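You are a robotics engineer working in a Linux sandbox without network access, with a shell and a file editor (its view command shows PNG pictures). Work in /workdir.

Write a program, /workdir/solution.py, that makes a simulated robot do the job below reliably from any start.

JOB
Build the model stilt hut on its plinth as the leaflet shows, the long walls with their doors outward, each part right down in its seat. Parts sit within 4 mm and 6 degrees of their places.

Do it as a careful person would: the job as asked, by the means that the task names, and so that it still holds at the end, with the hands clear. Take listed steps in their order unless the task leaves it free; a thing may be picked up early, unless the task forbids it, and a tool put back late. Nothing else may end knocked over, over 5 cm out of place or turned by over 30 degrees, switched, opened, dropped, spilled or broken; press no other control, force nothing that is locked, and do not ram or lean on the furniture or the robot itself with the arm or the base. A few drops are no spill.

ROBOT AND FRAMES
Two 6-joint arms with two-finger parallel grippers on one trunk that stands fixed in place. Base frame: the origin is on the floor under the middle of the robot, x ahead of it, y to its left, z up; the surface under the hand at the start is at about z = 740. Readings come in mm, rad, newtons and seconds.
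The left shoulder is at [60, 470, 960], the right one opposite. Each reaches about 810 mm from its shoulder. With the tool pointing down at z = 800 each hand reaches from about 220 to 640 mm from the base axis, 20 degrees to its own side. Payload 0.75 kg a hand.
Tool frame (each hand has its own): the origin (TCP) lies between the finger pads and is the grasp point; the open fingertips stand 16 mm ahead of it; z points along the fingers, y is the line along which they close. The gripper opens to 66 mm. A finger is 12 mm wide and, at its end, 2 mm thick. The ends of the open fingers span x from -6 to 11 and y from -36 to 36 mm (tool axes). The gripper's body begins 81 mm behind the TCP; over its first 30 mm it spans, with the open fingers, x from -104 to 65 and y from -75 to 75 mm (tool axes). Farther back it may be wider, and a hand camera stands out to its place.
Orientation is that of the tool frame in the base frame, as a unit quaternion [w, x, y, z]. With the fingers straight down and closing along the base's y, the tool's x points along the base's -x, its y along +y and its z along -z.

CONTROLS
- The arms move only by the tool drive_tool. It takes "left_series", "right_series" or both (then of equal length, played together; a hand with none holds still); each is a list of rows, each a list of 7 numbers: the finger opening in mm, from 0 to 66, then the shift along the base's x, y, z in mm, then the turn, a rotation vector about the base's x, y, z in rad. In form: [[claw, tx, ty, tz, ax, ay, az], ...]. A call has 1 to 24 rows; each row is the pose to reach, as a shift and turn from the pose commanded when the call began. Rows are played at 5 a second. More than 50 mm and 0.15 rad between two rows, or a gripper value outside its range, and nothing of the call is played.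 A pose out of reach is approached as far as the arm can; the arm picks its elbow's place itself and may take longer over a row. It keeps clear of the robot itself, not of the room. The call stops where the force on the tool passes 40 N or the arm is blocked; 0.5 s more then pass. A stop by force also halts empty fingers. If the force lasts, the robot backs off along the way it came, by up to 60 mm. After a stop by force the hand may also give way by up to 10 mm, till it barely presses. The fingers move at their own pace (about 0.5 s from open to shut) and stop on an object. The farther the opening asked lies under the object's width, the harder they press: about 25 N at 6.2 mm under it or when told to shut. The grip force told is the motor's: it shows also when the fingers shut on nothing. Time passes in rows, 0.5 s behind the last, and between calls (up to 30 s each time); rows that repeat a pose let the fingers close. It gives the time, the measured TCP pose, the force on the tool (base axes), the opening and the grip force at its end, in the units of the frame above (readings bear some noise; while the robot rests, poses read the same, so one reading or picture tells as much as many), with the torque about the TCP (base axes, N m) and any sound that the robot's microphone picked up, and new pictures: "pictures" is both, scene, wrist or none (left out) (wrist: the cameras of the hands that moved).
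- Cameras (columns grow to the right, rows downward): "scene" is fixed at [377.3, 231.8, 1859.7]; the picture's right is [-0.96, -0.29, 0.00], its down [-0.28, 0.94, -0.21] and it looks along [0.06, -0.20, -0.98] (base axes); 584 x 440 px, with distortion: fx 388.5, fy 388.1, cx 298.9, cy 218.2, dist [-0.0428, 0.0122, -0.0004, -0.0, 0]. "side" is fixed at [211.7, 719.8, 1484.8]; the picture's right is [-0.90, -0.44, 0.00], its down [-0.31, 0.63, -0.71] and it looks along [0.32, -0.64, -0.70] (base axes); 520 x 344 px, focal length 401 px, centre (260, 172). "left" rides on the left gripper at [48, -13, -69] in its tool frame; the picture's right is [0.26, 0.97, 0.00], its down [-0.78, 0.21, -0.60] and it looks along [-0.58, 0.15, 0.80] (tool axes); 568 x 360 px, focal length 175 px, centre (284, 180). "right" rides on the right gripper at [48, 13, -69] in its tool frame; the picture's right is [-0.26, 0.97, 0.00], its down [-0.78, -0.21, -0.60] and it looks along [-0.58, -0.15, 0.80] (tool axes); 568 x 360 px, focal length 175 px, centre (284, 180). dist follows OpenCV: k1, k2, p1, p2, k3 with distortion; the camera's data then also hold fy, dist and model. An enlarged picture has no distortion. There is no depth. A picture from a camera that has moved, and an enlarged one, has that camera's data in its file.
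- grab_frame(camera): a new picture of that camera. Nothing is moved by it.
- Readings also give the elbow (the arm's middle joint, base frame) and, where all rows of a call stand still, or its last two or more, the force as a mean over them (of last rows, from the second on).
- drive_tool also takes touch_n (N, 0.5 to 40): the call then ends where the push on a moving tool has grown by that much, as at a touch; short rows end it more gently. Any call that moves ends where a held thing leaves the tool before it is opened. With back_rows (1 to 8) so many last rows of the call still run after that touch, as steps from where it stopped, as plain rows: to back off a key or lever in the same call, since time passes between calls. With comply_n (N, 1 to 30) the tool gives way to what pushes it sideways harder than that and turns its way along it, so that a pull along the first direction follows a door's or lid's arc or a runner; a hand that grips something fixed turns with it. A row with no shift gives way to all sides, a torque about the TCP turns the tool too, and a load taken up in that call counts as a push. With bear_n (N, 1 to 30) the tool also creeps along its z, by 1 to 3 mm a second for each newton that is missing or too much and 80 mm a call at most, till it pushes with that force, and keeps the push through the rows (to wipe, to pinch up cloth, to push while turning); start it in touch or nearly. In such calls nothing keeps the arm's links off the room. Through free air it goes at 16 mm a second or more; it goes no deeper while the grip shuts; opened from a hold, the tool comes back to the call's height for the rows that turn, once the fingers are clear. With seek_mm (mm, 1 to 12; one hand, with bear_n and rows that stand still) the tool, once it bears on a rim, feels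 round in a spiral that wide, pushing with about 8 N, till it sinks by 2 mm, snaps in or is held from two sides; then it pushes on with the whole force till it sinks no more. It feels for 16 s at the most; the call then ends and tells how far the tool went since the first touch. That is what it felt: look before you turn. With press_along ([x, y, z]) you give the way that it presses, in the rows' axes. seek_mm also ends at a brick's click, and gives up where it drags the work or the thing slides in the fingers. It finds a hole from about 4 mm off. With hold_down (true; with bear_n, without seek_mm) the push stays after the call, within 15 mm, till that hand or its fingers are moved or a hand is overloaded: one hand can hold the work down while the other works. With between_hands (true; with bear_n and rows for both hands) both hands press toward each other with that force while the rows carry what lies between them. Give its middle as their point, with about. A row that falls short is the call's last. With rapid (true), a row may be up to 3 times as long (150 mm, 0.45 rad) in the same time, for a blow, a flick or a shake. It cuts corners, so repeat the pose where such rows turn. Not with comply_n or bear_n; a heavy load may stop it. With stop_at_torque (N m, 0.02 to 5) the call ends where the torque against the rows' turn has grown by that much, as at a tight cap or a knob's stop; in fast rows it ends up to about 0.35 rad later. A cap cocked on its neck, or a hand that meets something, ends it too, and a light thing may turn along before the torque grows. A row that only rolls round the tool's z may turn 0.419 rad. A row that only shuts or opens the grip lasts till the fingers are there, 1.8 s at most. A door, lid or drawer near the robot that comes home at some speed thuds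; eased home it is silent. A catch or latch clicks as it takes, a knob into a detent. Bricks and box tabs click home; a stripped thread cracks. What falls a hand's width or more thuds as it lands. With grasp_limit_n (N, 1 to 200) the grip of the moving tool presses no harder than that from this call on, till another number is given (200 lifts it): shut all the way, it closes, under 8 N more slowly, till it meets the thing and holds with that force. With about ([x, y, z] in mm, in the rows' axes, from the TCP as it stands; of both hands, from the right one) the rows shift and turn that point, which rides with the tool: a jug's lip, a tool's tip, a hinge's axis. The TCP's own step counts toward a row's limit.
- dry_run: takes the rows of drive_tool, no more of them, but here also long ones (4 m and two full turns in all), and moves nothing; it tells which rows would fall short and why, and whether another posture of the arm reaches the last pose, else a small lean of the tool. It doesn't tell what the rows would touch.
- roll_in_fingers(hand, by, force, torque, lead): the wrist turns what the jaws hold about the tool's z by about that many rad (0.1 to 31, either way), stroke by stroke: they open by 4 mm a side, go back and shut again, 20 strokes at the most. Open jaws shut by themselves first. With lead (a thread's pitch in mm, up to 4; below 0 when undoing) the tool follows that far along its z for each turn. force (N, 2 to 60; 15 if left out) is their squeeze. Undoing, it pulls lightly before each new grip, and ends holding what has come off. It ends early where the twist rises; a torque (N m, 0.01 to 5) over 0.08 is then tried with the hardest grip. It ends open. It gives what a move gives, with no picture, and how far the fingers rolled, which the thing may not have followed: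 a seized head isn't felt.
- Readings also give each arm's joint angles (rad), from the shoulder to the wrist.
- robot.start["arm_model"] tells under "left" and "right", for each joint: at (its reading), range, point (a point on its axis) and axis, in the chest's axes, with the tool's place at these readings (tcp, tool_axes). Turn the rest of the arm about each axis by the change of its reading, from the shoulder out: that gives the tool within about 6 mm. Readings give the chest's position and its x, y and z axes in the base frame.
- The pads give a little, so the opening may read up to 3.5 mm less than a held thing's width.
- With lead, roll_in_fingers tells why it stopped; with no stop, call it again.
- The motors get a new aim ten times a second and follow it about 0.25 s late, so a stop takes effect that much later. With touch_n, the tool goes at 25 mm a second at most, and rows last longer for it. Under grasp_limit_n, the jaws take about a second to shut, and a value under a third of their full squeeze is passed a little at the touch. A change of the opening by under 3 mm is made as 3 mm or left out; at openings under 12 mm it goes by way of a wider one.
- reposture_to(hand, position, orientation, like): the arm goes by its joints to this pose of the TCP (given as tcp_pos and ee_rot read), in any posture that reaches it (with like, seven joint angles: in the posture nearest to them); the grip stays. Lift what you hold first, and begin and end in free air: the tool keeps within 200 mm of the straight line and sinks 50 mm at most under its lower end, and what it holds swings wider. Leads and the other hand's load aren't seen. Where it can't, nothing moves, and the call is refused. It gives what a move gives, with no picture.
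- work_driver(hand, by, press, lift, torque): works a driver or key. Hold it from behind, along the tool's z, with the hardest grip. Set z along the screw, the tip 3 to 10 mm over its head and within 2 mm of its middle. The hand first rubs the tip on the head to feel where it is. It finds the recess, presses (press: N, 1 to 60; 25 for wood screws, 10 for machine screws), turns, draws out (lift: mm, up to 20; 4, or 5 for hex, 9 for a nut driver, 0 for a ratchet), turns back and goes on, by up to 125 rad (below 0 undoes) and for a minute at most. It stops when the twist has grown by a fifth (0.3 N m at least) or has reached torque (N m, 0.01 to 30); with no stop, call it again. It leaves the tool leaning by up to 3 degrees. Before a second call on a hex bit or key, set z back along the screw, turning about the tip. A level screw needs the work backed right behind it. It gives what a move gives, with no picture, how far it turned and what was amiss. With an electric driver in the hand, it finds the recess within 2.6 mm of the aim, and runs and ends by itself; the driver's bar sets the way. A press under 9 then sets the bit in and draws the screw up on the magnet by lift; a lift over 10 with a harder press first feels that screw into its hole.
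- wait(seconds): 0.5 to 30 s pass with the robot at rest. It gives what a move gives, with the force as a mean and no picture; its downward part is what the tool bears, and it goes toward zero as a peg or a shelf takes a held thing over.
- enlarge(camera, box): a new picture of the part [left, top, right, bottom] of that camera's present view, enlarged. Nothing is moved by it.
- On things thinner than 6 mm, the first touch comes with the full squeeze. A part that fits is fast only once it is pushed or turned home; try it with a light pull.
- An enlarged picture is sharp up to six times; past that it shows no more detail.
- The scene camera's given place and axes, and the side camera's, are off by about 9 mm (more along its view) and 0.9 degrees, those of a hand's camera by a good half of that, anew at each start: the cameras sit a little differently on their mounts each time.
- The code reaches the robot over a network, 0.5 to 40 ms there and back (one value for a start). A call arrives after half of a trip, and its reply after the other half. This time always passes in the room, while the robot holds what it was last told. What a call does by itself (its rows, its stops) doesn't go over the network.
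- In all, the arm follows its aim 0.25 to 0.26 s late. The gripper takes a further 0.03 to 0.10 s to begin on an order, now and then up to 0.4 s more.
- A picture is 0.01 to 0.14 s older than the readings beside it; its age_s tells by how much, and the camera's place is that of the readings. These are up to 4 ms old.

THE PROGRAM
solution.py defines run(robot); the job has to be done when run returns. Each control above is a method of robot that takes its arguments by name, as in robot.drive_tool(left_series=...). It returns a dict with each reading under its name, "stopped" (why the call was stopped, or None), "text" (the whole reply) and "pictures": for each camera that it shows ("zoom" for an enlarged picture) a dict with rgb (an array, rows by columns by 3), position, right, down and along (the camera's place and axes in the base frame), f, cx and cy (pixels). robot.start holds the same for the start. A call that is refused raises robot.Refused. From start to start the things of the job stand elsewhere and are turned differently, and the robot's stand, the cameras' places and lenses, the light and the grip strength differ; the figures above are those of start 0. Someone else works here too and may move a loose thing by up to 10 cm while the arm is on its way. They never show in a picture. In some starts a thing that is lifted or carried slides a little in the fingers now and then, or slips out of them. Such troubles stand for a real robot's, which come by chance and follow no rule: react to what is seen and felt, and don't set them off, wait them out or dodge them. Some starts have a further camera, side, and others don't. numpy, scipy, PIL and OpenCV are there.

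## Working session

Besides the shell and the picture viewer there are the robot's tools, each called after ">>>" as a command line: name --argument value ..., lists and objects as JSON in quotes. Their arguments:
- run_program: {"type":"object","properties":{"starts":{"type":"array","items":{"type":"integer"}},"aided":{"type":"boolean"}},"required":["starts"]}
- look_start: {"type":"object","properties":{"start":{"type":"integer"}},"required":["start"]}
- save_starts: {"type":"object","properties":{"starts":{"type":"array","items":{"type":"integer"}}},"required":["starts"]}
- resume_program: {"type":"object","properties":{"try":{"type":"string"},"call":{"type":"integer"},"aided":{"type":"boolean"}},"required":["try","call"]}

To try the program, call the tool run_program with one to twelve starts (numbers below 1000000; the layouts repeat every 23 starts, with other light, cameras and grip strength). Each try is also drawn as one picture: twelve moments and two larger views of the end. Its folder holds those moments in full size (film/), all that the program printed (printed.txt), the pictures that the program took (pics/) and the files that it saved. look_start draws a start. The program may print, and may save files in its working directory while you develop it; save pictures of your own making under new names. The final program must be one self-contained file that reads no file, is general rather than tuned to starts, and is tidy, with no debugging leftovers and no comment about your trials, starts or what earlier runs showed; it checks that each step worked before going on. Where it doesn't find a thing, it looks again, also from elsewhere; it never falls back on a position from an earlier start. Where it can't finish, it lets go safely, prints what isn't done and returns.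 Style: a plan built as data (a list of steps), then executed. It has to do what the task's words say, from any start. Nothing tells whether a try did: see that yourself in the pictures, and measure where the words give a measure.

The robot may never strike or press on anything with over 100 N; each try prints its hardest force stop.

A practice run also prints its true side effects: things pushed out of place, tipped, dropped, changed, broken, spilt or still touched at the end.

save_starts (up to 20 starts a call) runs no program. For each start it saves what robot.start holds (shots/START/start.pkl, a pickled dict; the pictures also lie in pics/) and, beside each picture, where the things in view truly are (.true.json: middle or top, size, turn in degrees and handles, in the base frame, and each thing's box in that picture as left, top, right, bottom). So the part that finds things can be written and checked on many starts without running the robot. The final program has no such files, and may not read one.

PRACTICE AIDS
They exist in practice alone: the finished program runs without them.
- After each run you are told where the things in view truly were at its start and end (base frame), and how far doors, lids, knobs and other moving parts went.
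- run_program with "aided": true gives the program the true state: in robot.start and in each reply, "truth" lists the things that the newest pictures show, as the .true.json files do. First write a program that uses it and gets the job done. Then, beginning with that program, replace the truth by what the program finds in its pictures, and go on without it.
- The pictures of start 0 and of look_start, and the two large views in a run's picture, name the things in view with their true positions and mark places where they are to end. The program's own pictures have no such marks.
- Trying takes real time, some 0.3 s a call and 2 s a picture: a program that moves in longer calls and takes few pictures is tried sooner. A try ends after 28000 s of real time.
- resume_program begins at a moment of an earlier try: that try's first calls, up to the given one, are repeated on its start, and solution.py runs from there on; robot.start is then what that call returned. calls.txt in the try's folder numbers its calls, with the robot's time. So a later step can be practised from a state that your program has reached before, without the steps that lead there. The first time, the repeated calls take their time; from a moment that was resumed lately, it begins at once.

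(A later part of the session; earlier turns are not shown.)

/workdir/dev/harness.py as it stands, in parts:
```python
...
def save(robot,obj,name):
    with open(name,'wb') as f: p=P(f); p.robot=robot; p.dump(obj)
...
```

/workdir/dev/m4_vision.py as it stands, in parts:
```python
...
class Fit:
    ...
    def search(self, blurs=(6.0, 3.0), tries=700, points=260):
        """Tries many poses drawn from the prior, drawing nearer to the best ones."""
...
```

>>> run_program --starts '[345,346,347,348,349,350,351,352,353,354,355,356]'

```text
start 345: the program ran to its end; ended at 3394 s after 1948 calls; force stops 0; side effects: none; picture: runs/097_start345/film.png
truly, at the start (base frame, mm): hut plinth middle [528.0, 5.0, 755.0], turned -97.0 degrees; dark stilt middle [375.0, 269.0, 782.0], turned -91.0 degrees; dark stilt middle [375.0, 223.0, 782.0], turned -91.0 degrees; dark stilt middle [374.0, 177.0, 782.0], turned -91.0 degrees; dark stilt middle [373.0, 131.0, 782.0], turned -91.0 degrees; dark beam middle [488.0, 177.0, 754.0], turned -97.0 degrees; deck board middle [517.0, 262.0, 747.0], turned -4.0 degrees; long wall middle [375.0, -175.0, 768.0], turned 78.0 degrees; white end wall middle [498.0, -164.0, 764.0], turned -135.0 degrees; roof half middle [602.0, -194.0, 762.0], turned -87.0 degrees; white railing middle [689.0, -417.0, 756.0], turned 160.0 degrees; dark beam middle [360.0, -13.0, 754.0], turned 170.0 degrees; deck board middle [592.0, 412.0, 747.0], turned 15.0 degrees; long wall middle [428.0, -211.0, 768.0], turned -101.0 degrees; white end wall middle [607.0, -291.0, 764.0], turned 130.0 degrees; roof half middle [708.0, -296.0, 762.0], turned 72.0 degrees
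truly, at the end (base frame, mm): hut plinth middle [501.0, 35.0, 755.0], turned -99.0 degrees; dark stilt middle [577.0, 71.0, 784.0], turned -8.0 degrees; dark stilt middle [564.0, -12.0, 784.0], turned -23.0 degrees; dark stilt middle [494.0, 84.0, 784.0], turned 5.0 degrees; dark stilt middle [481.0, 1.0, 784.0], turned -176.0 degrees; dark beam middle [523.0, -6.0, 826.0], turned -99.0 degrees; deck board middle [501.0, 40.0, 833.0], turned -99.0 degrees; long wall middle [556.0, 32.0, 862.0], turned 81.0 degrees; white end wall middle [535.0, 77.0, 858.0], turned -99.0 degrees; roof half middle [533.0, 65.0, 906.0], turned -99.0 degrees; white railing middle [541.0, 114.0, 850.0], turned -99.0 degrees; dark beam middle [535.0, 77.0, 826.0], turned -99.0 degrees; deck board middle [558.0, 32.0, 833.0], turned -99.0 degrees; long wall middle [503.0, 40.0, 862.0], turned -99.0 degrees; white end wall middle [522.0, -6.0, 858.0], turned -99.0 degrees; roof half middle [525.0, 8.0, 906.0], turned -98.0 degrees
seat part 13 (railing): the railing has slipped out of the fingers
seat part 13 (railing): the railing isn't where it was
seat part 14 (railing): no part can be brought to the place of the right railing
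seat part 14 (railing): no part can be brought to the place of the right railing
seat part 14 (railing): no part can be brought to the place of the right railing
seat part 14 (railing): no part can be brought to the place of the right railing
seat part 14 (railing): no part can be brought to the place of the right railing
seat part 18 (stairs): no part can be brought to the place of the stairs
The hut is built.

start 346: the program ran to its end; ended at 1332 s after 1322 calls; force stops 0; side effects: none; picture: runs/097_start346/film.png
truly, at the start (base frame, mm): hut plinth middle [474.0, -74.0, 755.0], turned 84.0 degrees; dark stilt middle [354.0, 222.0, 782.0], turned -85.0 degrees; dark stilt middle [358.0, 176.0, 782.0], turned -85.0 degrees; dark stilt middle [362.0, 130.0, 782.0], turned -85.0 degrees; dark stilt middle [367.0, 84.0, 782.0], turned -85.0 degrees; dark beam middle [546.0, 82.0, 754.0], turned -81.0 degrees; deck board middle [595.0, 226.0, 747.0], turned -12.0 degrees; long wall middle [369.0, -323.0, 768.0], turned -83.0 degrees; white end wall middle [469.0, -247.0, 764.0], turned 37.0 degrees; roof half middle [563.0, -248.0, 762.0], turned -100.0 degrees; white railing middle [509.0, -507.0, 756.0], turned 44.0 degrees; dark beam middle [504.0, 139.0, 754.0], turned -90.0 degrees; deck board middle [526.0, 335.0, 747.0], turned 0.0 degrees; long wall middle [424.0, -301.0, 768.0], turned -89.0 degrees; white end wall middle [534.0, -327.0, 764.0], turned -136.0 degrees; roof half middle [671.0, -361.0, 762.0], turned -177.0 degrees
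truly, at the end (base frame, mm): hut plinth middle [435.0, -79.0, 755.0], turned 88.0 degrees; dark stilt middle [364.0, -124.0, 784.0], turned -17.0 degrees; dark stilt middle [448.0, -127.0, 784.0], turned -167.0 degrees; dark stilt middle [451.0, -43.0, 784.0], turned -137.0 degrees; dark beam middle [406.0, -125.0, 826.0], turned -92.0 degrees; deck board middle [379.0, -81.0, 833.0], turned -92.0 degrees; long wall middle [381.0, -82.0, 862.0], turned -92.0 degrees; white end wall middle [409.0, -41.0, 858.0], turned -92.0 degrees; roof half middle [409.0, -54.0, 906.0], turned -92.0 degrees; white railing middle [411.0, -4.0, 850.0], turned 88.0 degrees; dark beam middle [409.0, -41.0, 826.0], turned -92.0 degrees; deck board middle [437.0, -84.0, 833.0], turned -92.0 degrees; long wall middle [435.0, -83.0, 862.0], turned 88.0 degrees; white end wall middle [406.0, -125.0, 858.0], turned -92.0 degrees; roof half middle [407.0, -111.0, 906.0], turned -92.0 degrees; white railing middle [405.0, -162.0, 850.0], turned 88.0 degrees
seat part 19 (flag): the flagpole isn't right in its seat
The hut is built.

start 347: the program ran to its end; ended at 1333 s after 1262 calls; force stops 0; side effects: none; picture: runs/097_start347/film.png
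truly, at the start (base frame, mm): hut plinth middle [572.0, 59.0, 755.0], turned -90.0 degrees; dark stilt middle [389.0, 329.0, 782.0], turned -88.0 degrees; dark stilt middle [391.0, 283.0, 782.0], turned -88.0 degrees; dark stilt middle [392.0, 237.0, 782.0], turned -88.0 degrees; dark stilt middle [394.0, 191.0, 782.0], turned -88.0 degrees; dark beam middle [559.0, 208.0, 754.0], turned -85.0 degrees; deck board middle [771.0, 350.0, 747.0], turned 0.0 degrees; long wall middle [412.0, -161.0, 768.0], turned -110.0 degrees; white end wall middle [554.0, -108.0, 764.0], turned -13.0 degrees; roof half middle [466.0, -381.0, 762.0], turned 6.0 degrees; white railing middle [509.0, -253.0, 756.0], turned -125.0 degrees; dark beam middle [484.0, 310.0, 754.0], turned 43.0 degrees; deck board middle [552.0, 489.0, 747.0], turned 125.0 degrees; long wall middle [514.0, -170.0, 768.0], turned -5.0 degrees; white end wall middle [644.0, -187.0, 764.0], turned 30.0 degrees; roof half middle [730.0, -301.0, 762.0], turned 0.0 degrees
truly, at the end (base frame, mm): hut plinth middle [533.0, 55.0, 755.0], turned -86.0 degrees; dark stilt middle [515.0, 101.0, 784.0], turned 4.0 degrees; dark stilt middle [521.0, 17.0, 784.0], turned 171.0 degrees; dark stilt middle [599.0, 106.0, 784.0], turned 170.0 degrees; dark stilt middle [605.0, 23.0, 784.0], turned -165.0 degrees; dark beam middle [563.0, 19.0, 826.0], turned -86.0 degrees; deck board middle [532.0, 59.0, 833.0], turned -86.0 degrees; long wall middle [586.0, 63.0, 862.0], turned 94.0 degrees; white end wall middle [562.0, 19.0, 858.0], turned -86.0 degrees; roof half middle [558.0, 90.0, 906.0], turned -87.0 degrees; white railing middle [566.0, -18.0, 850.0], turned -86.0 degrees; dark beam middle [557.0, 103.0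, 826.0], turned -86.0 degrees; deck board middle [589.0, 63.0, 833.0], turned 94.0 degrees; long wall middle [533.0, 60.0, 862.0], turned -86.0 degrees; white end wall middle [556.0, 104.0, 858.0], turned 93.0 degrees; roof half middle [562.0, 33.0, 906.0], turned 93.0 degrees
The hut is built.

start 348: the program ran to its end; ended at 1074 s after 1015 calls; force stops 0; side effects: none; picture: runs/097_start348/film.png
truly, at the start (base frame, mm): hut plinth middle [469.0, -38.0, 755.0], turned -88.0 degrees; dark stilt middle [329.0, 251.0, 782.0], turned -89.0 degrees; dark stilt middle [330.0, 205.0, 782.0], turned -89.0 degrees; dark stilt middle [331.0, 159.0, 782.0], turned -89.0 degrees; dark stilt middle [332.0, 113.0, 782.0], turned -89.0 degrees; dark beam middle [469.0, 227.0, 754.0], turned 90.0 degrees; deck board middle [630.0, 312.0, 747.0], turned 18.0 degrees; long wall middle [295.0, -250.0, 768.0], turned -68.0 degrees; white end wall middle [514.0, -228.0, 764.0], turned -112.0 degrees; roof half middle [287.0, -75.0, 762.0], turned -20.0 degrees; white railing middle [419.0, -314.0, 756.0], turned -66.0 degrees; dark beam middle [272.0, 209.0, 754.0], turned -174.0 degrees; deck board middle [420.0, 366.0, 747.0], turned 84.0 degrees; long wall middle [396.0, -230.0, 768.0], turned -16.0 degrees; white end wall middle [581.0, -276.0, 764.0], turned -105.0 degrees; roof half middle [438.0, -412.0, 762.0], turned -51.0 degrees
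truly, at the end (base frame, mm): hut plinth middle [469.0, -39.0, 755.0], turned -88.0 degrees; dark stilt middle [453.0, 8.0, 784.0], turned 149.0 degrees; dark stilt middle [456.0, -76.0, 784.0], turned 148.0 degrees; dark stilt middle [537.0, 12.0, 784.0], turned -165.0 degrees; dark stilt middle [540.0, -73.0, 784.0], turned -118.0 degrees; dark beam middle [495.0, 10.0, 826.0], turned 93.0 degrees; deck board middle [468.0, -33.0, 833.0], turned -87.0 degrees; long wall middle [470.0, -34.0, 862.0], turned -87.0 degrees; white end wall middle [499.0, -74.0, 858.0], turned -87.0 degrees; roof half middle [496.0, -3.0, 906.0], turned -87.0 degrees; white railing middle [500.0, -111.0, 850.0], turned 93.0 degrees; dark beam middle [499.0, -74.0, 826.0], turned 93.0 degrees; deck board middle [525.0, -31.0, 833.0], turned 93.0 degrees; long wall middle [524.0, -31.0, 862.0], turned 93.0 degrees; white end wall middle [495.0, 10.0, 858.0], turned -87.0 degrees; roof half middle [499.0, -60.0, 906.0], turned 93.0 degrees
seat part 5 (beam): there is no room to take the beam this way
The hut is built.

start 349: the program ran to its end; ended at 1178 s after 1156 calls; force stops 0; side effects: none; picture: runs/097_start349/film.png
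truly, at the start (base frame, mm): hut plinth middle [522.0, 49.0, 755.0], turned -85.0 degrees; dark stilt middle [347.0, 284.0, 782.0], turned -94.0 degrees; dark stilt middle [344.0, 238.0, 782.0], turned -94.0 degrees; dark stilt middle [341.0, 192.0, 782.0], turned -94.0 degrees; dark stilt middle [338.0, 146.0, 782.0], turned -94.0 degrees; dark beam middle [562.0, 225.0, 754.0], turned 75.0 degrees; deck board middle [496.0, 537.0, 747.0], turned 170.0 degrees; long wall middle [390.0, -206.0, 768.0], turned 89.0 degrees; white end wall middle [365.0, -49.0, 764.0], turned -156.0 degrees; roof half middle [581.0, -177.0, 762.0], turned 93.0 degrees; white railing middle [326.0, -232.0, 756.0], turned -19.0 degrees; dark beam middle [694.0, 356.0, 754.0], turned 132.0 degrees; deck board middle [481.0, 399.0, 747.0], turned -5.0 degrees; long wall middle [427.0, -170.0, 768.0], turned -87.0 degrees; white end wall middle [476.0, -260.0, 764.0], turned 26.0 degrees; roof half middle [613.0, -284.0, 762.0], turned -95.0 degrees
truly, at the end (base frame, mm): hut plinth middle [522.0, 49.0, 755.0], turned -85.0 degrees; dark stilt middle [503.0, 95.0, 784.0], turned 151.0 degrees; dark stilt middle [511.0, 11.0, 784.0], turned 171.0 degrees; dark stilt middle [587.0, 102.0, 784.0], turned -175.0 degrees; dark stilt middle [595.0, 19.0, 784.0], turned -164.0 degrees; dark beam middle [545.0, 99.0, 826.0], turned 95.0 degrees; deck board middle [578.0, 59.0, 833.0], turned 95.0 degrees; long wall middle [576.0, 59.0, 862.0], turned 95.0 degrees; roof half middle [552.0, 28.0, 906.0], turned 95.0 degrees; white railing middle [542.0, 135.0, 850.0], turned -85.0 degrees; dark beam middle [553.0, 15.0, 826.0], turned 95.0 degrees; deck board middle [521.0, 54.0, 833.0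], turned 95.0 degrees; long wall middle [523.0, 54.0, 862.0], turned -85.0 degrees; white end wall middle [545.0, 99.0, 858.0], turned -84.0 degrees; roof half middle [547.0, 85.0, 906.0], turned -85.0 degrees; white railing middle [557.0, -22.0, 850.0], turned 95.0 degrees
The hut is built.

start 350: the program ran to its end; ended at 1240 s after 1181 calls; force stops 0; side effects: none; picture: runs/097_start350/film.png
truly, at the start (base frame, mm): hut plinth middle [531.0, 44.0, 755.0], turned -93.0 degrees; dark stilt middle [347.0, 324.0, 782.0], turned -96.0 degrees; dark stilt middle [342.0, 278.0, 782.0], turned -96.0 degrees; dark stilt middle [338.0, 233.0, 782.0], turned -96.0 degrees; dark stilt middle [333.0, 187.0, 782.0], turned -96.0 degrees; dark beam middle [522.0, 235.0, 754.0], turned -51.0 degrees; deck board middle [623.0, 494.0, 747.0], turned 69.0 degrees; long wall middle [344.0, -233.0, 768.0], turned -95.0 degrees; white end wall middle [507.0, -139.0, 764.0], turned -71.0 degrees; roof half middle [338.0, -74.0, 762.0], turned 102.0 degrees; white railing middle [643.0, -389.0, 756.0], turned -43.0 degrees; dark beam middle [355.0, 42.0, 754.0], turned -45.0 degrees; deck board middle [489.0, 436.0, 747.0], turned -94.0 degrees; long wall middle [451.0, -160.0, 768.0], turned -84.0 degrees; white end wall middle [400.0, -224.0, 764.0], turned 84.0 degrees; roof half middle [677.0, -249.0, 762.0], turned -86.0 degrees
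truly, at the end (base frame, mm): hut plinth middle [532.0, 44.0, 755.0], turned -93.0 degrees; dark stilt middle [599.0, 3.0, 784.0], turned -18.0 degrees; dark stilt middle [515.0, 7.0, 784.0], turned -16.0 degrees; dark stilt middle [520.0, 91.0, 784.0], turned 160.0 degrees; dark stilt middle [603.0, 87.0, 784.0], turned -152.0 degrees; dark beam middle [561.0, 89.0, 826.0], turned -93.0 degrees; deck board middle [531.0, 48.0, 833.0], turned -93.0 degrees; long wall middle [532.0, 49.0, 862.0], turned -93.0 degrees; white end wall middle [556.0, 6.0, 858.0], turned -92.0 degrees; roof half middle [561.0, 76.0, 906.0], turned 87.0 degrees; white railing middle [563.0, 126.0, 850.0], turned -93.0 degrees; dark beam middle [557.0, 5.0, 826.0], turned -93.0 degrees; deck board middle [588.0, 46.0, 833.0], turned 87.0 degrees; long wall middle [586.0, 46.0, 862.0], turned 88.0 degrees; white end wall middle [560.0, 90.0, 858.0], turned -92.0 degrees; roof half middle [558.0, 20.0, 906.0], turned -93.0 degrees
seat part 6 (beam): there is no room to take the beam this way
The hut is built.

start 351: the program ran to its end; ended at 1202 s after 1139 calls; force stops 0; side effects: none; picture: runs/097_start351/film.png
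truly, at the start (base frame, mm): hut plinth middle [541.0, -27.0, 755.0], turned -93.0 degrees; dark stilt middle [375.0, 240.0, 782.0], turned -91.0 degrees; dark stilt middle [375.0, 194.0, 782.0], turned -91.0 degrees; dark stilt middle [374.0, 148.0, 782.0], turned -91.0 degrees; dark stilt middle [374.0, 102.0, 782.0], turned -91.0 degrees; dark beam middle [352.0, 5.0, 754.0], turned 54.0 degrees; deck board middle [734.0, 264.0, 747.0], turned -21.0 degrees; long wall middle [356.0, -218.0, 768.0], turned -101.0 degrees; white end wall middle [510.0, -187.0, 764.0], turned -129.0 degrees; roof half middle [610.0, -200.0, 762.0], turned -90.0 degrees; white railing middle [593.0, -435.0, 756.0], turned -166.0 degrees; dark beam middle [483.0, 204.0, 754.0], turned 167.0 degrees; deck board middle [490.0, 446.0, 747.0], turned -58.0 degrees; long wall middle [414.0, -233.0, 768.0], turned -95.0 degrees; white end wall middle [539.0, -273.0, 764.0], turned -75.0 degrees; roof half middle [473.0, -478.0, 762.0], turned -178.0 degrees
truly, at the end (base frame, mm): hut plinth middle [504.0, -36.0, 755.0], turned -85.0 degrees; dark stilt middle [486.0, 10.0, 784.0], turned 171.0 degrees; dark stilt middle [493.0, -74.0, 784.0], turned -176.0 degrees; dark beam middle [528.0, 14.0, 826.0], turned -86.0 degrees; deck board middle [503.0, -30.0, 833.0], turned -86.0 degrees; long wall middle [559.0, -26.0, 862.0], turned 95.0 degrees; white end wall middle [528.0, 13.0, 858.0], turned -86.0 degrees; roof half middle [530.0, 0.0, 906.0], turned -85.0 degrees; white railing middle [526.0, 51.0, 850.0], turned -86.0 degrees; dark beam middle [535.0, -70.0, 826.0], turned 94.0 degrees; deck board middle [560.0, -26.0, 833.0], turned -86.0 degrees; long wall middle [505.0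, -30.0, 862.0], turned -85.0 degrees; white end wall middle [536.0, -70.0, 858.0], turned -86.0 degrees; roof half middle [534.0, -56.0, 906.0], turned -85.0 degrees; white railing middle [538.0, -107.0, 850.0], turned -86.0 degrees; white flag pole middle [416.0, 57.0, 802.0], turned 96.0 degrees
seat part 5 (beam): the beam isn't where it was
The hut is built.

start 352: the program ran to its end; ended at 1181 s after 1155 calls; force stops 0; side effects: none; picture: runs/097_start352/film.png
truly, at the start (base frame, mm): hut plinth middle [492.0, 90.0, 755.0], turned -88.0 degrees; dark stilt middle [339.0, 299.0, 782.0], turned -91.0 degrees; dark stilt middle [338.0, 253.0, 782.0], turned -91.0 degrees; dark stilt middle [337.0, 207.0, 782.0], turned -91.0 degrees; dark stilt middle [336.0, 161.0, 782.0], turned -91.0 degrees; dark beam middle [435.0, 254.0, 754.0], turned -90.0 degrees; deck board middle [613.0, 409.0, 747.0], turned -161.0 degrees; long wall middle [321.0, -176.0, 768.0], turned 96.0 degrees; white end wall middle [452.0, -69.0, 764.0], turned -107.0 degrees; roof half middle [540.0, -148.0, 762.0], turned -83.0 degrees; white railing middle [346.0, -4.0, 756.0], turned 0.0 degrees; dark beam middle [454.0, 306.0, 754.0], turned -103.0 degrees; deck board middle [369.0, 484.0, 747.0], turned 88.0 degrees; long wall middle [277.0, -24.0, 768.0], turned -81.0 degrees; white end wall middle [427.0, -120.0, 764.0], turned -103.0 degrees; roof half middle [559.0, -257.0, 762.0], turned -162.0 degrees
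truly, at the end (base frame, mm): hut plinth middle [492.0, 90.0, 755.0], turned -88.0 degrees; dark stilt middle [476.0, 136.0, 784.0], turned 34.0 degrees; dark stilt middle [479.0, 53.0, 784.0], turned 148.0 degrees; dark stilt middle [563.0, 55.0, 784.0], turned -178.0 degrees; dark beam middle [521.0, 54.0, 826.0], turned 92.0 degrees; deck board middle [491.0, 95.0, 833.0], turned 92.0 degrees; long wall middle [546.0, 96.0, 862.0], turned 92.0 degrees; white end wall middle [521.0, 54.0, 858.0], turned -89.0 degrees; roof half middle [520.0, 67.0, 906.0], turned -88.0 degrees; white railing middle [522.0, 16.0, 850.0], turned 92.0 degrees; dark beam middle [518.0, 138.0, 826.0], turned 92.0 degrees; deck board middle [548.0, 97.0, 833.0], turned 92.0 degrees; long wall middle [493.0, 95.0, 862.0], turned -88.0 degrees; white end wall middle [518.0, 138.0, 858.0], turned 92.0 degrees; roof half middle [518.0, 124.0, 906.0], turned 92.0 degrees; white railing middle [517.0, 175.0, 850.0], turned -88.0 degrees
seat part 7 (deck): the deck isn't where it was
seat part 7 (deck): the deck has slipped out of the fingers
seat part 16 (roof): the roof isn't where it was
The hut is built.

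start 353: the program ran to its end; ended at 1148 s after 1134 calls; force stops 0; side effects: none; picture: runs/097_start353/film.png
truly, at the start (base frame, mm): hut plinth middle [542.0, -121.0, 755.0], turned -91.0 degrees; dark stilt middle [362.0, 184.0, 782.0], turned -90.0 degrees; dark stilt middle [361.0, 138.0, 782.0], turned -90.0 degrees; dark stilt middle [361.0, 92.0, 782.0], turned -90.0 degrees; dark stilt middle [361.0, 46.0, 782.0], turned -90.0 degrees; dark beam middle [366.0, -123.0, 754.0], turned 34.0 degrees; deck board middle [608.0, 194.0, 747.0], turned 178.0 degrees; long wall middle [346.0, -335.0, 768.0], turned -66.0 degrees; white end wall middle [491.0, -269.0, 764.0], turned -54.0 degrees; roof half middle [523.0, -476.0, 762.0], turned -118.0 degrees; white railing middle [343.0, -422.0, 756.0], turned 95.0 degrees; dark beam middle [468.0, 40.0, 754.0], turned -111.0 degrees; deck board middle [560.0, 352.0, 747.0], turned 151.0 degrees; long wall middle [404.0, -296.0, 768.0], turned -94.0 degrees; white end wall middle [560.0, -290.0, 764.0], turned 28.0 degrees; roof half middle [711.0, -395.0, 762.0], turned -137.0 degrees
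truly, at the end (base frame, mm): hut plinth middle [542.0, -121.0, 755.0], turned -91.0 degrees; dark stilt middle [526.0, -157.0, 784.0], turned 179.0 degrees; dark stilt middle [528.0, -73.0, 784.0], turned -78.0 degrees; dark stilt middle [610.0, -159.0, 784.0], turned -123.0 degrees; dark stilt middle [612.0, -75.0, 784.0], turned -167.0 degrees; dark beam middle [570.0, -74.0, 826.0], turned -91.0 degrees; deck board middle [598.0, -116.0, 833.0], turned -92.0 degrees; long wall middle [597.0, -116.0, 862.0], turned 89.0 degrees; white end wall middle [569.0, -158.0, 858.0], turned -92.0 degrees; roof half middle [571.0, -87.0, 906.0], turned 89.0 degrees; white railing middle [572.0, -37.0, 850.0], turned -91.0 degrees; dark beam middle [569.0, -158.0, 826.0], turned -91.0 degrees; deck board middle [541.0, -115.0, 833.0], turned 89.0 degrees; long wall middle [543.0, -115.0, 862.0], turned -91.0 degrees; white end wall middle [570.0, -74.0, 858.0], turned -92.0 degrees; roof half middle [570.0, -144.0, 906.0], turned -91.0 degrees
The hut is built.

start 354: the program ran to its end; ended at 1340 s after 1320 calls; force stops 0; side effects: none; picture: runs/097_start354/film.png
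truly, at the start (base frame, mm): hut plinth middle [577.0, -20.0, 755.0], turned -90.0 degrees; dark stilt middle [399.0, 255.0, 782.0], turned -97.0 degrees; dark stilt middle [393.0, 209.0, 782.0], turned -97.0 degrees; dark stilt middle [387.0, 164.0, 782.0], turned -97.0 degrees; dark stilt middle [381.0, 118.0, 782.0], turned -97.0 degrees; dark beam middle [402.0, -38.0, 754.0], turned -152.0 degrees; deck board middle [698.0, 241.0, 747.0], turned -168.0 degrees; long wall middle [404.0, -246.0, 768.0], turned -74.0 degrees; white end wall middle [673.0, -226.0, 764.0], turned -42.0 degrees; roof half middle [558.0, -403.0, 762.0], turned -144.0 degrees; white railing middle [455.0, -320.0, 756.0], turned -3.0 degrees; dark beam middle [523.0, 293.0, 754.0], turned 155.0 degrees; deck board middle [671.0, 400.0, 747.0], turned -35.0 degrees; long wall middle [507.0, -238.0, 768.0], turned -109.0 degrees; white end wall middle [575.0, -269.0, 764.0], turned -144.0 degrees; roof half middle [673.0, -363.0, 762.0], turned -5.0 degrees
truly, at the end (base frame, mm): hut plinth middle [540.0, -25.0, 755.0], turned -85.0 degrees; dark stilt middle [522.0, 20.0, 784.0], turned 169.0 degrees; dark stilt middle [529.0, -64.0, 784.0], turned 168.0 degrees; dark stilt middle [605.0, 27.0, 784.0], turned -162.0 degrees; dark stilt middle [612.0, -57.0, 784.0], turned -132.0 degrees; dark beam middle [571.0, -60.0, 826.0], turned 95.0 degrees; deck board middle [539.0, -21.0, 833.0], turned 95.0 degrees; long wall middle [594.0, -16.0, 862.0], turned 95.0 degrees; white end wall middle [564.0, 23.0, 858.0], turned -86.0 degrees; roof half middle [570.0, -47.0, 906.0], turned -85.0 degrees; white railing middle [561.0, 60.0, 850.0], turned -85.0 degrees; dark beam middle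 [564.0, 24.0, 826.0], turned -85.0 degrees; deck board middle [596.0, -16.0, 833.0], turned -85.0 degrees; long wall middle [540.0, -21.0, 862.0], turned -85.0 degrees; white end wall middle [570.0, -60.0, 858.0], turned -85.0 degrees; roof half middle [565.0, 10.0, 906.0], turned -86.0 degrees
The hut is built.

start 355: the program ran to its end; ended at 1415 s after 1294 calls; force stops 0; side effects: none; picture: runs/097_start355/film.png
truly, at the start (base frame, mm): hut plinth middle [546.0, -50.0, 755.0], turned -85.0 degrees; dark stilt middle [378.0, 205.0, 782.0], turned -88.0 degrees; dark stilt middle [380.0, 159.0, 782.0], turned -88.0 degrees; dark stilt middle [381.0, 113.0, 782.0], turned -88.0 degrees; dark stilt middle [383.0, 67.0, 782.0], turned -88.0 degrees; dark beam middle [607.0, 391.0, 754.0], turned 34.0 degrees; deck board middle [521.0, 198.0, 747.0], turned -12.0 degrees; long wall middle [330.0, -351.0, 768.0], turned 76.0 degrees; white end wall middle [462.0, -252.0, 764.0], turned 163.0 degrees; roof half middle [360.0, -83.0, 762.0], turned 102.0 degrees; white railing middle [462.0, -443.0, 756.0], turned -95.0 degrees; dark beam middle [350.0, -4.0, 754.0], turned -108.0 degrees; deck board middle [477.0, 397.0, 747.0], turned 91.0 degrees; long wall middle [386.0, -231.0, 768.0], turned -82.0 degrees; white end wall middle [566.0, -239.0, 764.0], turned -127.0 degrees; roof half middle [598.0, -336.0, 762.0], turned -131.0 degrees
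truly, at the end (base frame, mm): hut plinth middle [531.0, 6.0, 755.0], turned -85.0 degrees; dark stilt middle [513.0, 52.0, 784.0], turned -163.0 degrees; dark stilt middle [603.0, -25.0, 784.0], turned -143.0 degrees; dark beam middle [561.0, -29.0, 826.0], turned -85.0 degrees; deck board middle [530.0, 11.0, 833.0], turned -85.0 degrees; long wall middle [585.0, 15.0, 862.0], turned 95.0 degrees; white end wall middle [562.0, -29.0, 858.0], turned 95.0 degrees; roof half middle [556.0, 41.0, 906.0], turned 95.0 degrees; white railing middle [565.0, -66.0, 850.0], turned 95.0 degrees; dark beam middle [554.0, 55.0, 826.0], turned -85.0 degrees; deck board middle [586.0, 15.0, 833.0], turned -85.0 degrees; long wall middle [532.0, 10.0, 862.0], turned -85.0 degrees; white end wall middle [554.0, 54.0, 858.0], turned -85.0 degrees; roof half middle [561.0, -16.0, 906.0], turned -85.0 degrees; white railing middle [551.0, 92.0, 850.0], turned 95.0 degrees; white flag pole middle [442.0, 98.0, 802.0], turned 95.0 degrees
draw the plinth within reach: there is no room to take the plinth this way
The hut is built.

start 356: the program ran to its end; ended at 1390 s after 1337 calls; force stops 0; side effects: none; picture: runs/097_start356/film.png
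truly, at the start (base frame, mm): hut plinth middle [507.0, -75.0, 755.0], turned -90.0 degrees; dark stilt middle [415.0, 221.0, 782.0], turned -90.0 degrees; dark stilt middle [415.0, 175.0, 782.0], turned -90.0 degrees; dark stilt middle [415.0, 129.0, 782.0], turned -90.0 degrees; dark stilt middle [415.0, 83.0, 782.0], turned -90.0 degrees; dark beam middle [509.0, 114.0, 754.0], turned 60.0 degrees; deck board middle [582.0, 266.0, 747.0], turned -23.0 degrees; long wall middle [429.0, -308.0, 768.0], turned 86.0 degrees; white end wall middle [531.0, -239.0, 764.0], turned -95.0 degrees; roof half middle [745.0, -432.0, 762.0], turned -34.0 degrees; white railing middle [592.0, -551.0, 756.0], turned 105.0 degrees; dark beam middle [746.0, 289.0, 754.0], turned 37.0 degrees; deck board middle [495.0, 413.0, 747.0], turned 23.0 degrees; long wall middle [485.0, -323.0, 768.0], turned -102.0 degrees; white end wall middle [723.0, -337.0, 764.0], turned -19.0 degrees; roof half middle [623.0, -427.0, 762.0], turned 10.0 degrees
truly, at the end (base frame, mm): hut plinth middle [465.0, -65.0, 755.0], turned -86.0 degrees; dark stilt middle [448.0, -19.0, 784.0], turned 170.0 degrees; dark stilt middle [453.0, -103.0, 784.0], turned -177.0 degrees; dark stilt middle [532.0, -14.0, 784.0], turned -165.0 degrees; dark stilt middle [537.0, -98.0, 784.0], turned -145.0 degrees; dark beam middle [495.0, -100.0, 826.0], turned -86.0 degrees; deck board middle [464.0, -60.0, 833.0], turned -86.0 degrees; long wall middle [520.0, -56.0, 862.0], turned 94.0 degrees; white end wall middle [495.0, -100.0, 858.0], turned -86.0 degrees; roof half middle [491.0, -29.0, 906.0], turned 94.0 degrees; white railing middle [488.0, 21.0, 850.0], turned 94.0 degrees; dark beam middle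 [490.0, -16.0, 826.0], turned 94.0 degrees; deck board middle [521.0, -56.0, 833.0], turned -86.0 degrees; long wall middle [466.0, -60.0, 862.0], turned -86.0 degrees; white end wall middle [491.0, -16.0, 858.0], turned 94.0 degrees; roof half middle [495.0, -86.0, 906.0], turned 94.0 degrees
seat part 7 (deck): the plinth isn't where it was
seat part 7 (deck): the plinth isn't where it was
seat part 15 (roof): the fingers don't get down to the roof
The hut is built.
```

View /workdir/runs/097_start345/film.png

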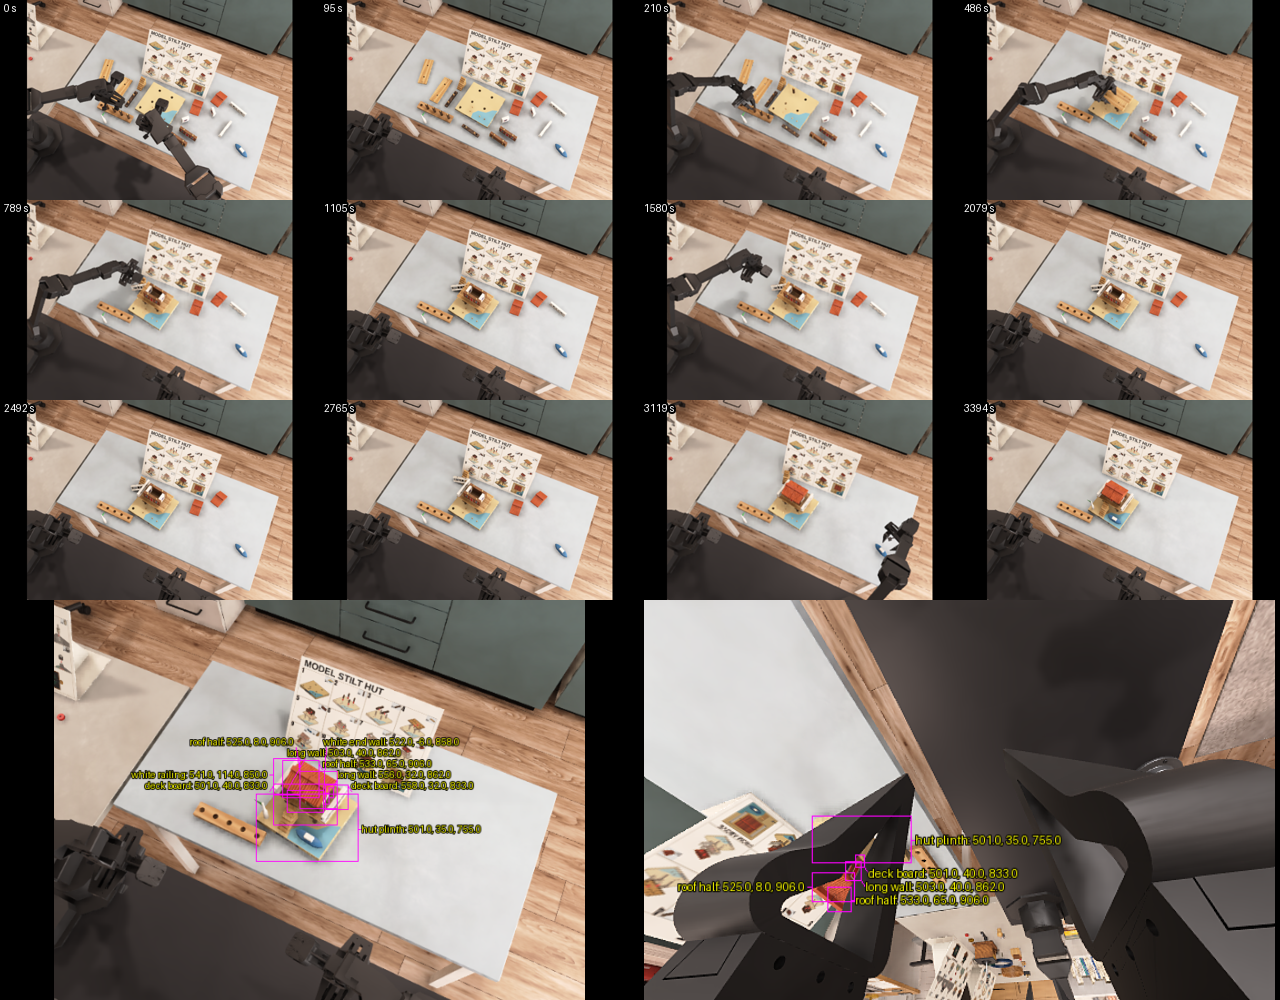

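```bash
cd /workdir; ls runs/097_start345; ls runs/097_start345/film; cat runs/097_start345/printed.txt; echo; cat runs/097_start355/printed.txt; head -40 runs/097_start355/calls.txt | cut -c1-200
```

```text
calls.txt
film
film.png
pics
printed.txt
solution.py
00_0s.png
01_95s.png
02_210s.png
03_486s.png
04_789s.png
05_1105s.png
06_1580s.png
07_2079s.png
08_2492s.png
09_2765s.png
10_3119s.png
11_3394s.png
seat part 13 (railing): the railing has slipped out of the fingers
seat part 13 (railing): the railing isn't where it was
seat part 14 (railing): no part can be brought to the place of the right railing
seat part 14 (railing): no part can be brought to the place of the right railing
seat part 14 (railing): no part can be brought to the place of the right railing
seat part 14 (railing): no part can be brought to the place of the right railing
seat part 14 (railing): no part can be brought to the place of the right railing
seat part 18 (stairs): no part can be brought to the place of the stairs
The hut is built.

draw the plinth within reach: there is no room to take the plinth this way
The hut is built.
1 1.6 s reposture_to
2 3.2 s reposture_to
3 3.2 s grab_frame
4 3.2 s enlarge
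5 3.3 s enlarge
6 3.3 s enlarge
7 3.3 s enlarge
8 3.3 s enlarge
9 3.4 s enlarge
10 3.4 s enlarge
11 3.4 s enlarge
12 3.5 s enlarge
13 25.1 s drive_tool
14 26.2 s drive_tool
15 26.2 s enlarge
16 27.4 s drive_tool
17 27.4 s enlarge
18 29.1 s drive_tool
19 29.1 s grab_frame
20 33.2 s drive_tool
21 33.2 s grab_frame
22 38.9 s drive_tool
23 41.6 s drive_tool
24 41.6 s grab_frame
25 47.2 s drive_tool
26 48.5 s drive_tool
27 48.5 s grab_frame
28 53.1 s drive_tool
29 53.1 s grab_frame
30 57.5 s drive_tool
31 60.9 s drive_tool
32 62.0 s drive_tool
33 62.0 s enlarge
34 63.2 s drive_tool
35 63.3 s enlarge
36 64.9 s drive_tool
37 64.9 s grab_frame
38 69.1 s drive_tool
39 69.1 s grab_frame
40 74.7 s drive_tool
```

```bash
cd /workdir; for s in 345 346 347 348 349 350 351 352 353 354 355 356; do echo $s $(ls runs/097_start$s/pics/*.png | sort -t/ -k4 -n | tail -4 | xargs -n1 basename); done; python3 - <<'E'
from PIL import Image
import glob
for s in (345,):
    f=sorted(glob.glob(f'/workdir/runs/097_start{s}/film/11_*.png'))[0]
    print(Image.open(f).size)
E
cat mont.py
```

```text
345 2003_left.png 2004_zoom.png 2006_left.png 2007_zoom.png
346 1369_right.png 1370_zoom.png 1372_right.png 1373_zoom.png
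347 1310_left.png 1311_zoom.png 1313_left.png 1314_zoom.png
348 1058_right.png 1059_zoom.png 1062_left.png 1063_zoom.png
349 1199_left.png 1200_zoom.png 1202_left.png 1203_zoom.png
350 1225_left.png 1226_zoom.png 1228_left.png 1229_zoom.png
351 1184_left.png 1185_zoom.png 1187_left.png 1188_zoom.png
352 1198_left.png 1199_zoom.png 1201_left.png 1202_zoom.png
353 1178_right.png 1179_zoom.png 1182_left.png 1183_zoom.png
354 1367_left.png 1368_zoom.png 1370_left.png 1371_zoom.png
355 1342_left.png 1343_zoom.png 1345_left.png 1346_zoom.png
356 1383_right.png 1384_zoom.png 1387_left.png 1388_zoom.png
(640, 400)
import sys,glob
from PIL import Image, ImageDraw
def mont(files,out,cols=3,scale=1.0):
    ims=[Image.open(f).convert('RGB') for f in files]
    w=int(max(i.width for i in ims)*scale);h=int(max(i.height for i in ims)*scale)
    rows=(len(ims)+cols-1)//cols
    W=Image.new('RGB',(w*cols,h*rows))
    for k,(i,f) in enumerate(zip(ims,files)):
        if scale!=1: i=i.resize((int(i.width*scale),int(i.height*scale)),Image.LANCZOS)
        ImageDraw.Draw(i).text((3,3),f.split('/')[-1][:-4],fill=(255,0,255))
        W.paste(i,((k%cols)*w,(k//cols)*h))
    W.save(out)
if __name__=='__main__':
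    mont(sys.argv[4:],sys.argv[1],int(sys.argv[2]),float(sys.argv[3]))
```

```bash
cd /workdir; python3 - <<'E'
from PIL import Image, ImageDraw
import glob,re
rows=[]
W=Image.new('RGB',(4*480,3*400))
for k,s in enumerate(range(345,357)):
    fs=sorted(glob.glob(f'runs/097_start{s}/pics/*.png'),key=lambda f:int(re.search(r'/(\d+)_\w+\.png',f).group(1)))
    f=sorted(glob.glob(f'runs/097_start{s}/film/11_*.png'))[0]
    im=Image.open(f).convert('RGB')
    import numpy as np
    a=np.asarray(im).astype(int)
    m=(a[...,0]>150)&(a[...,0]-a[...,1]>75)&(a[...,0]-a[...,2]>95)
    from scipy import ndimage as nd
    l,n=nd.label(nd.binary_closing(m,iterations=2)); sz=nd.sum(m,l,range(1,n+1)); c=nd.center_of_mass(l==1+np.argmax(sz))
    y,x=c
    cr=im.crop((int(x-72),int(y-45),int(x+72),int(y+75))).resize((480,400),Image.LANCZOS)
    ImageDraw.Draw(cr).text((3,3),str(s),fill=(255,0,255))
    W.paste(cr,((k%4)*480,(k//4)*400))
W.save('v/end097.png')
E
python3 mont.py v/z345.png 3 1.0 $(ls runs/097_start345/pics/*_zoom.png | sort -t/ -k4 -n | tail -9)
```

```text
(no output)
```

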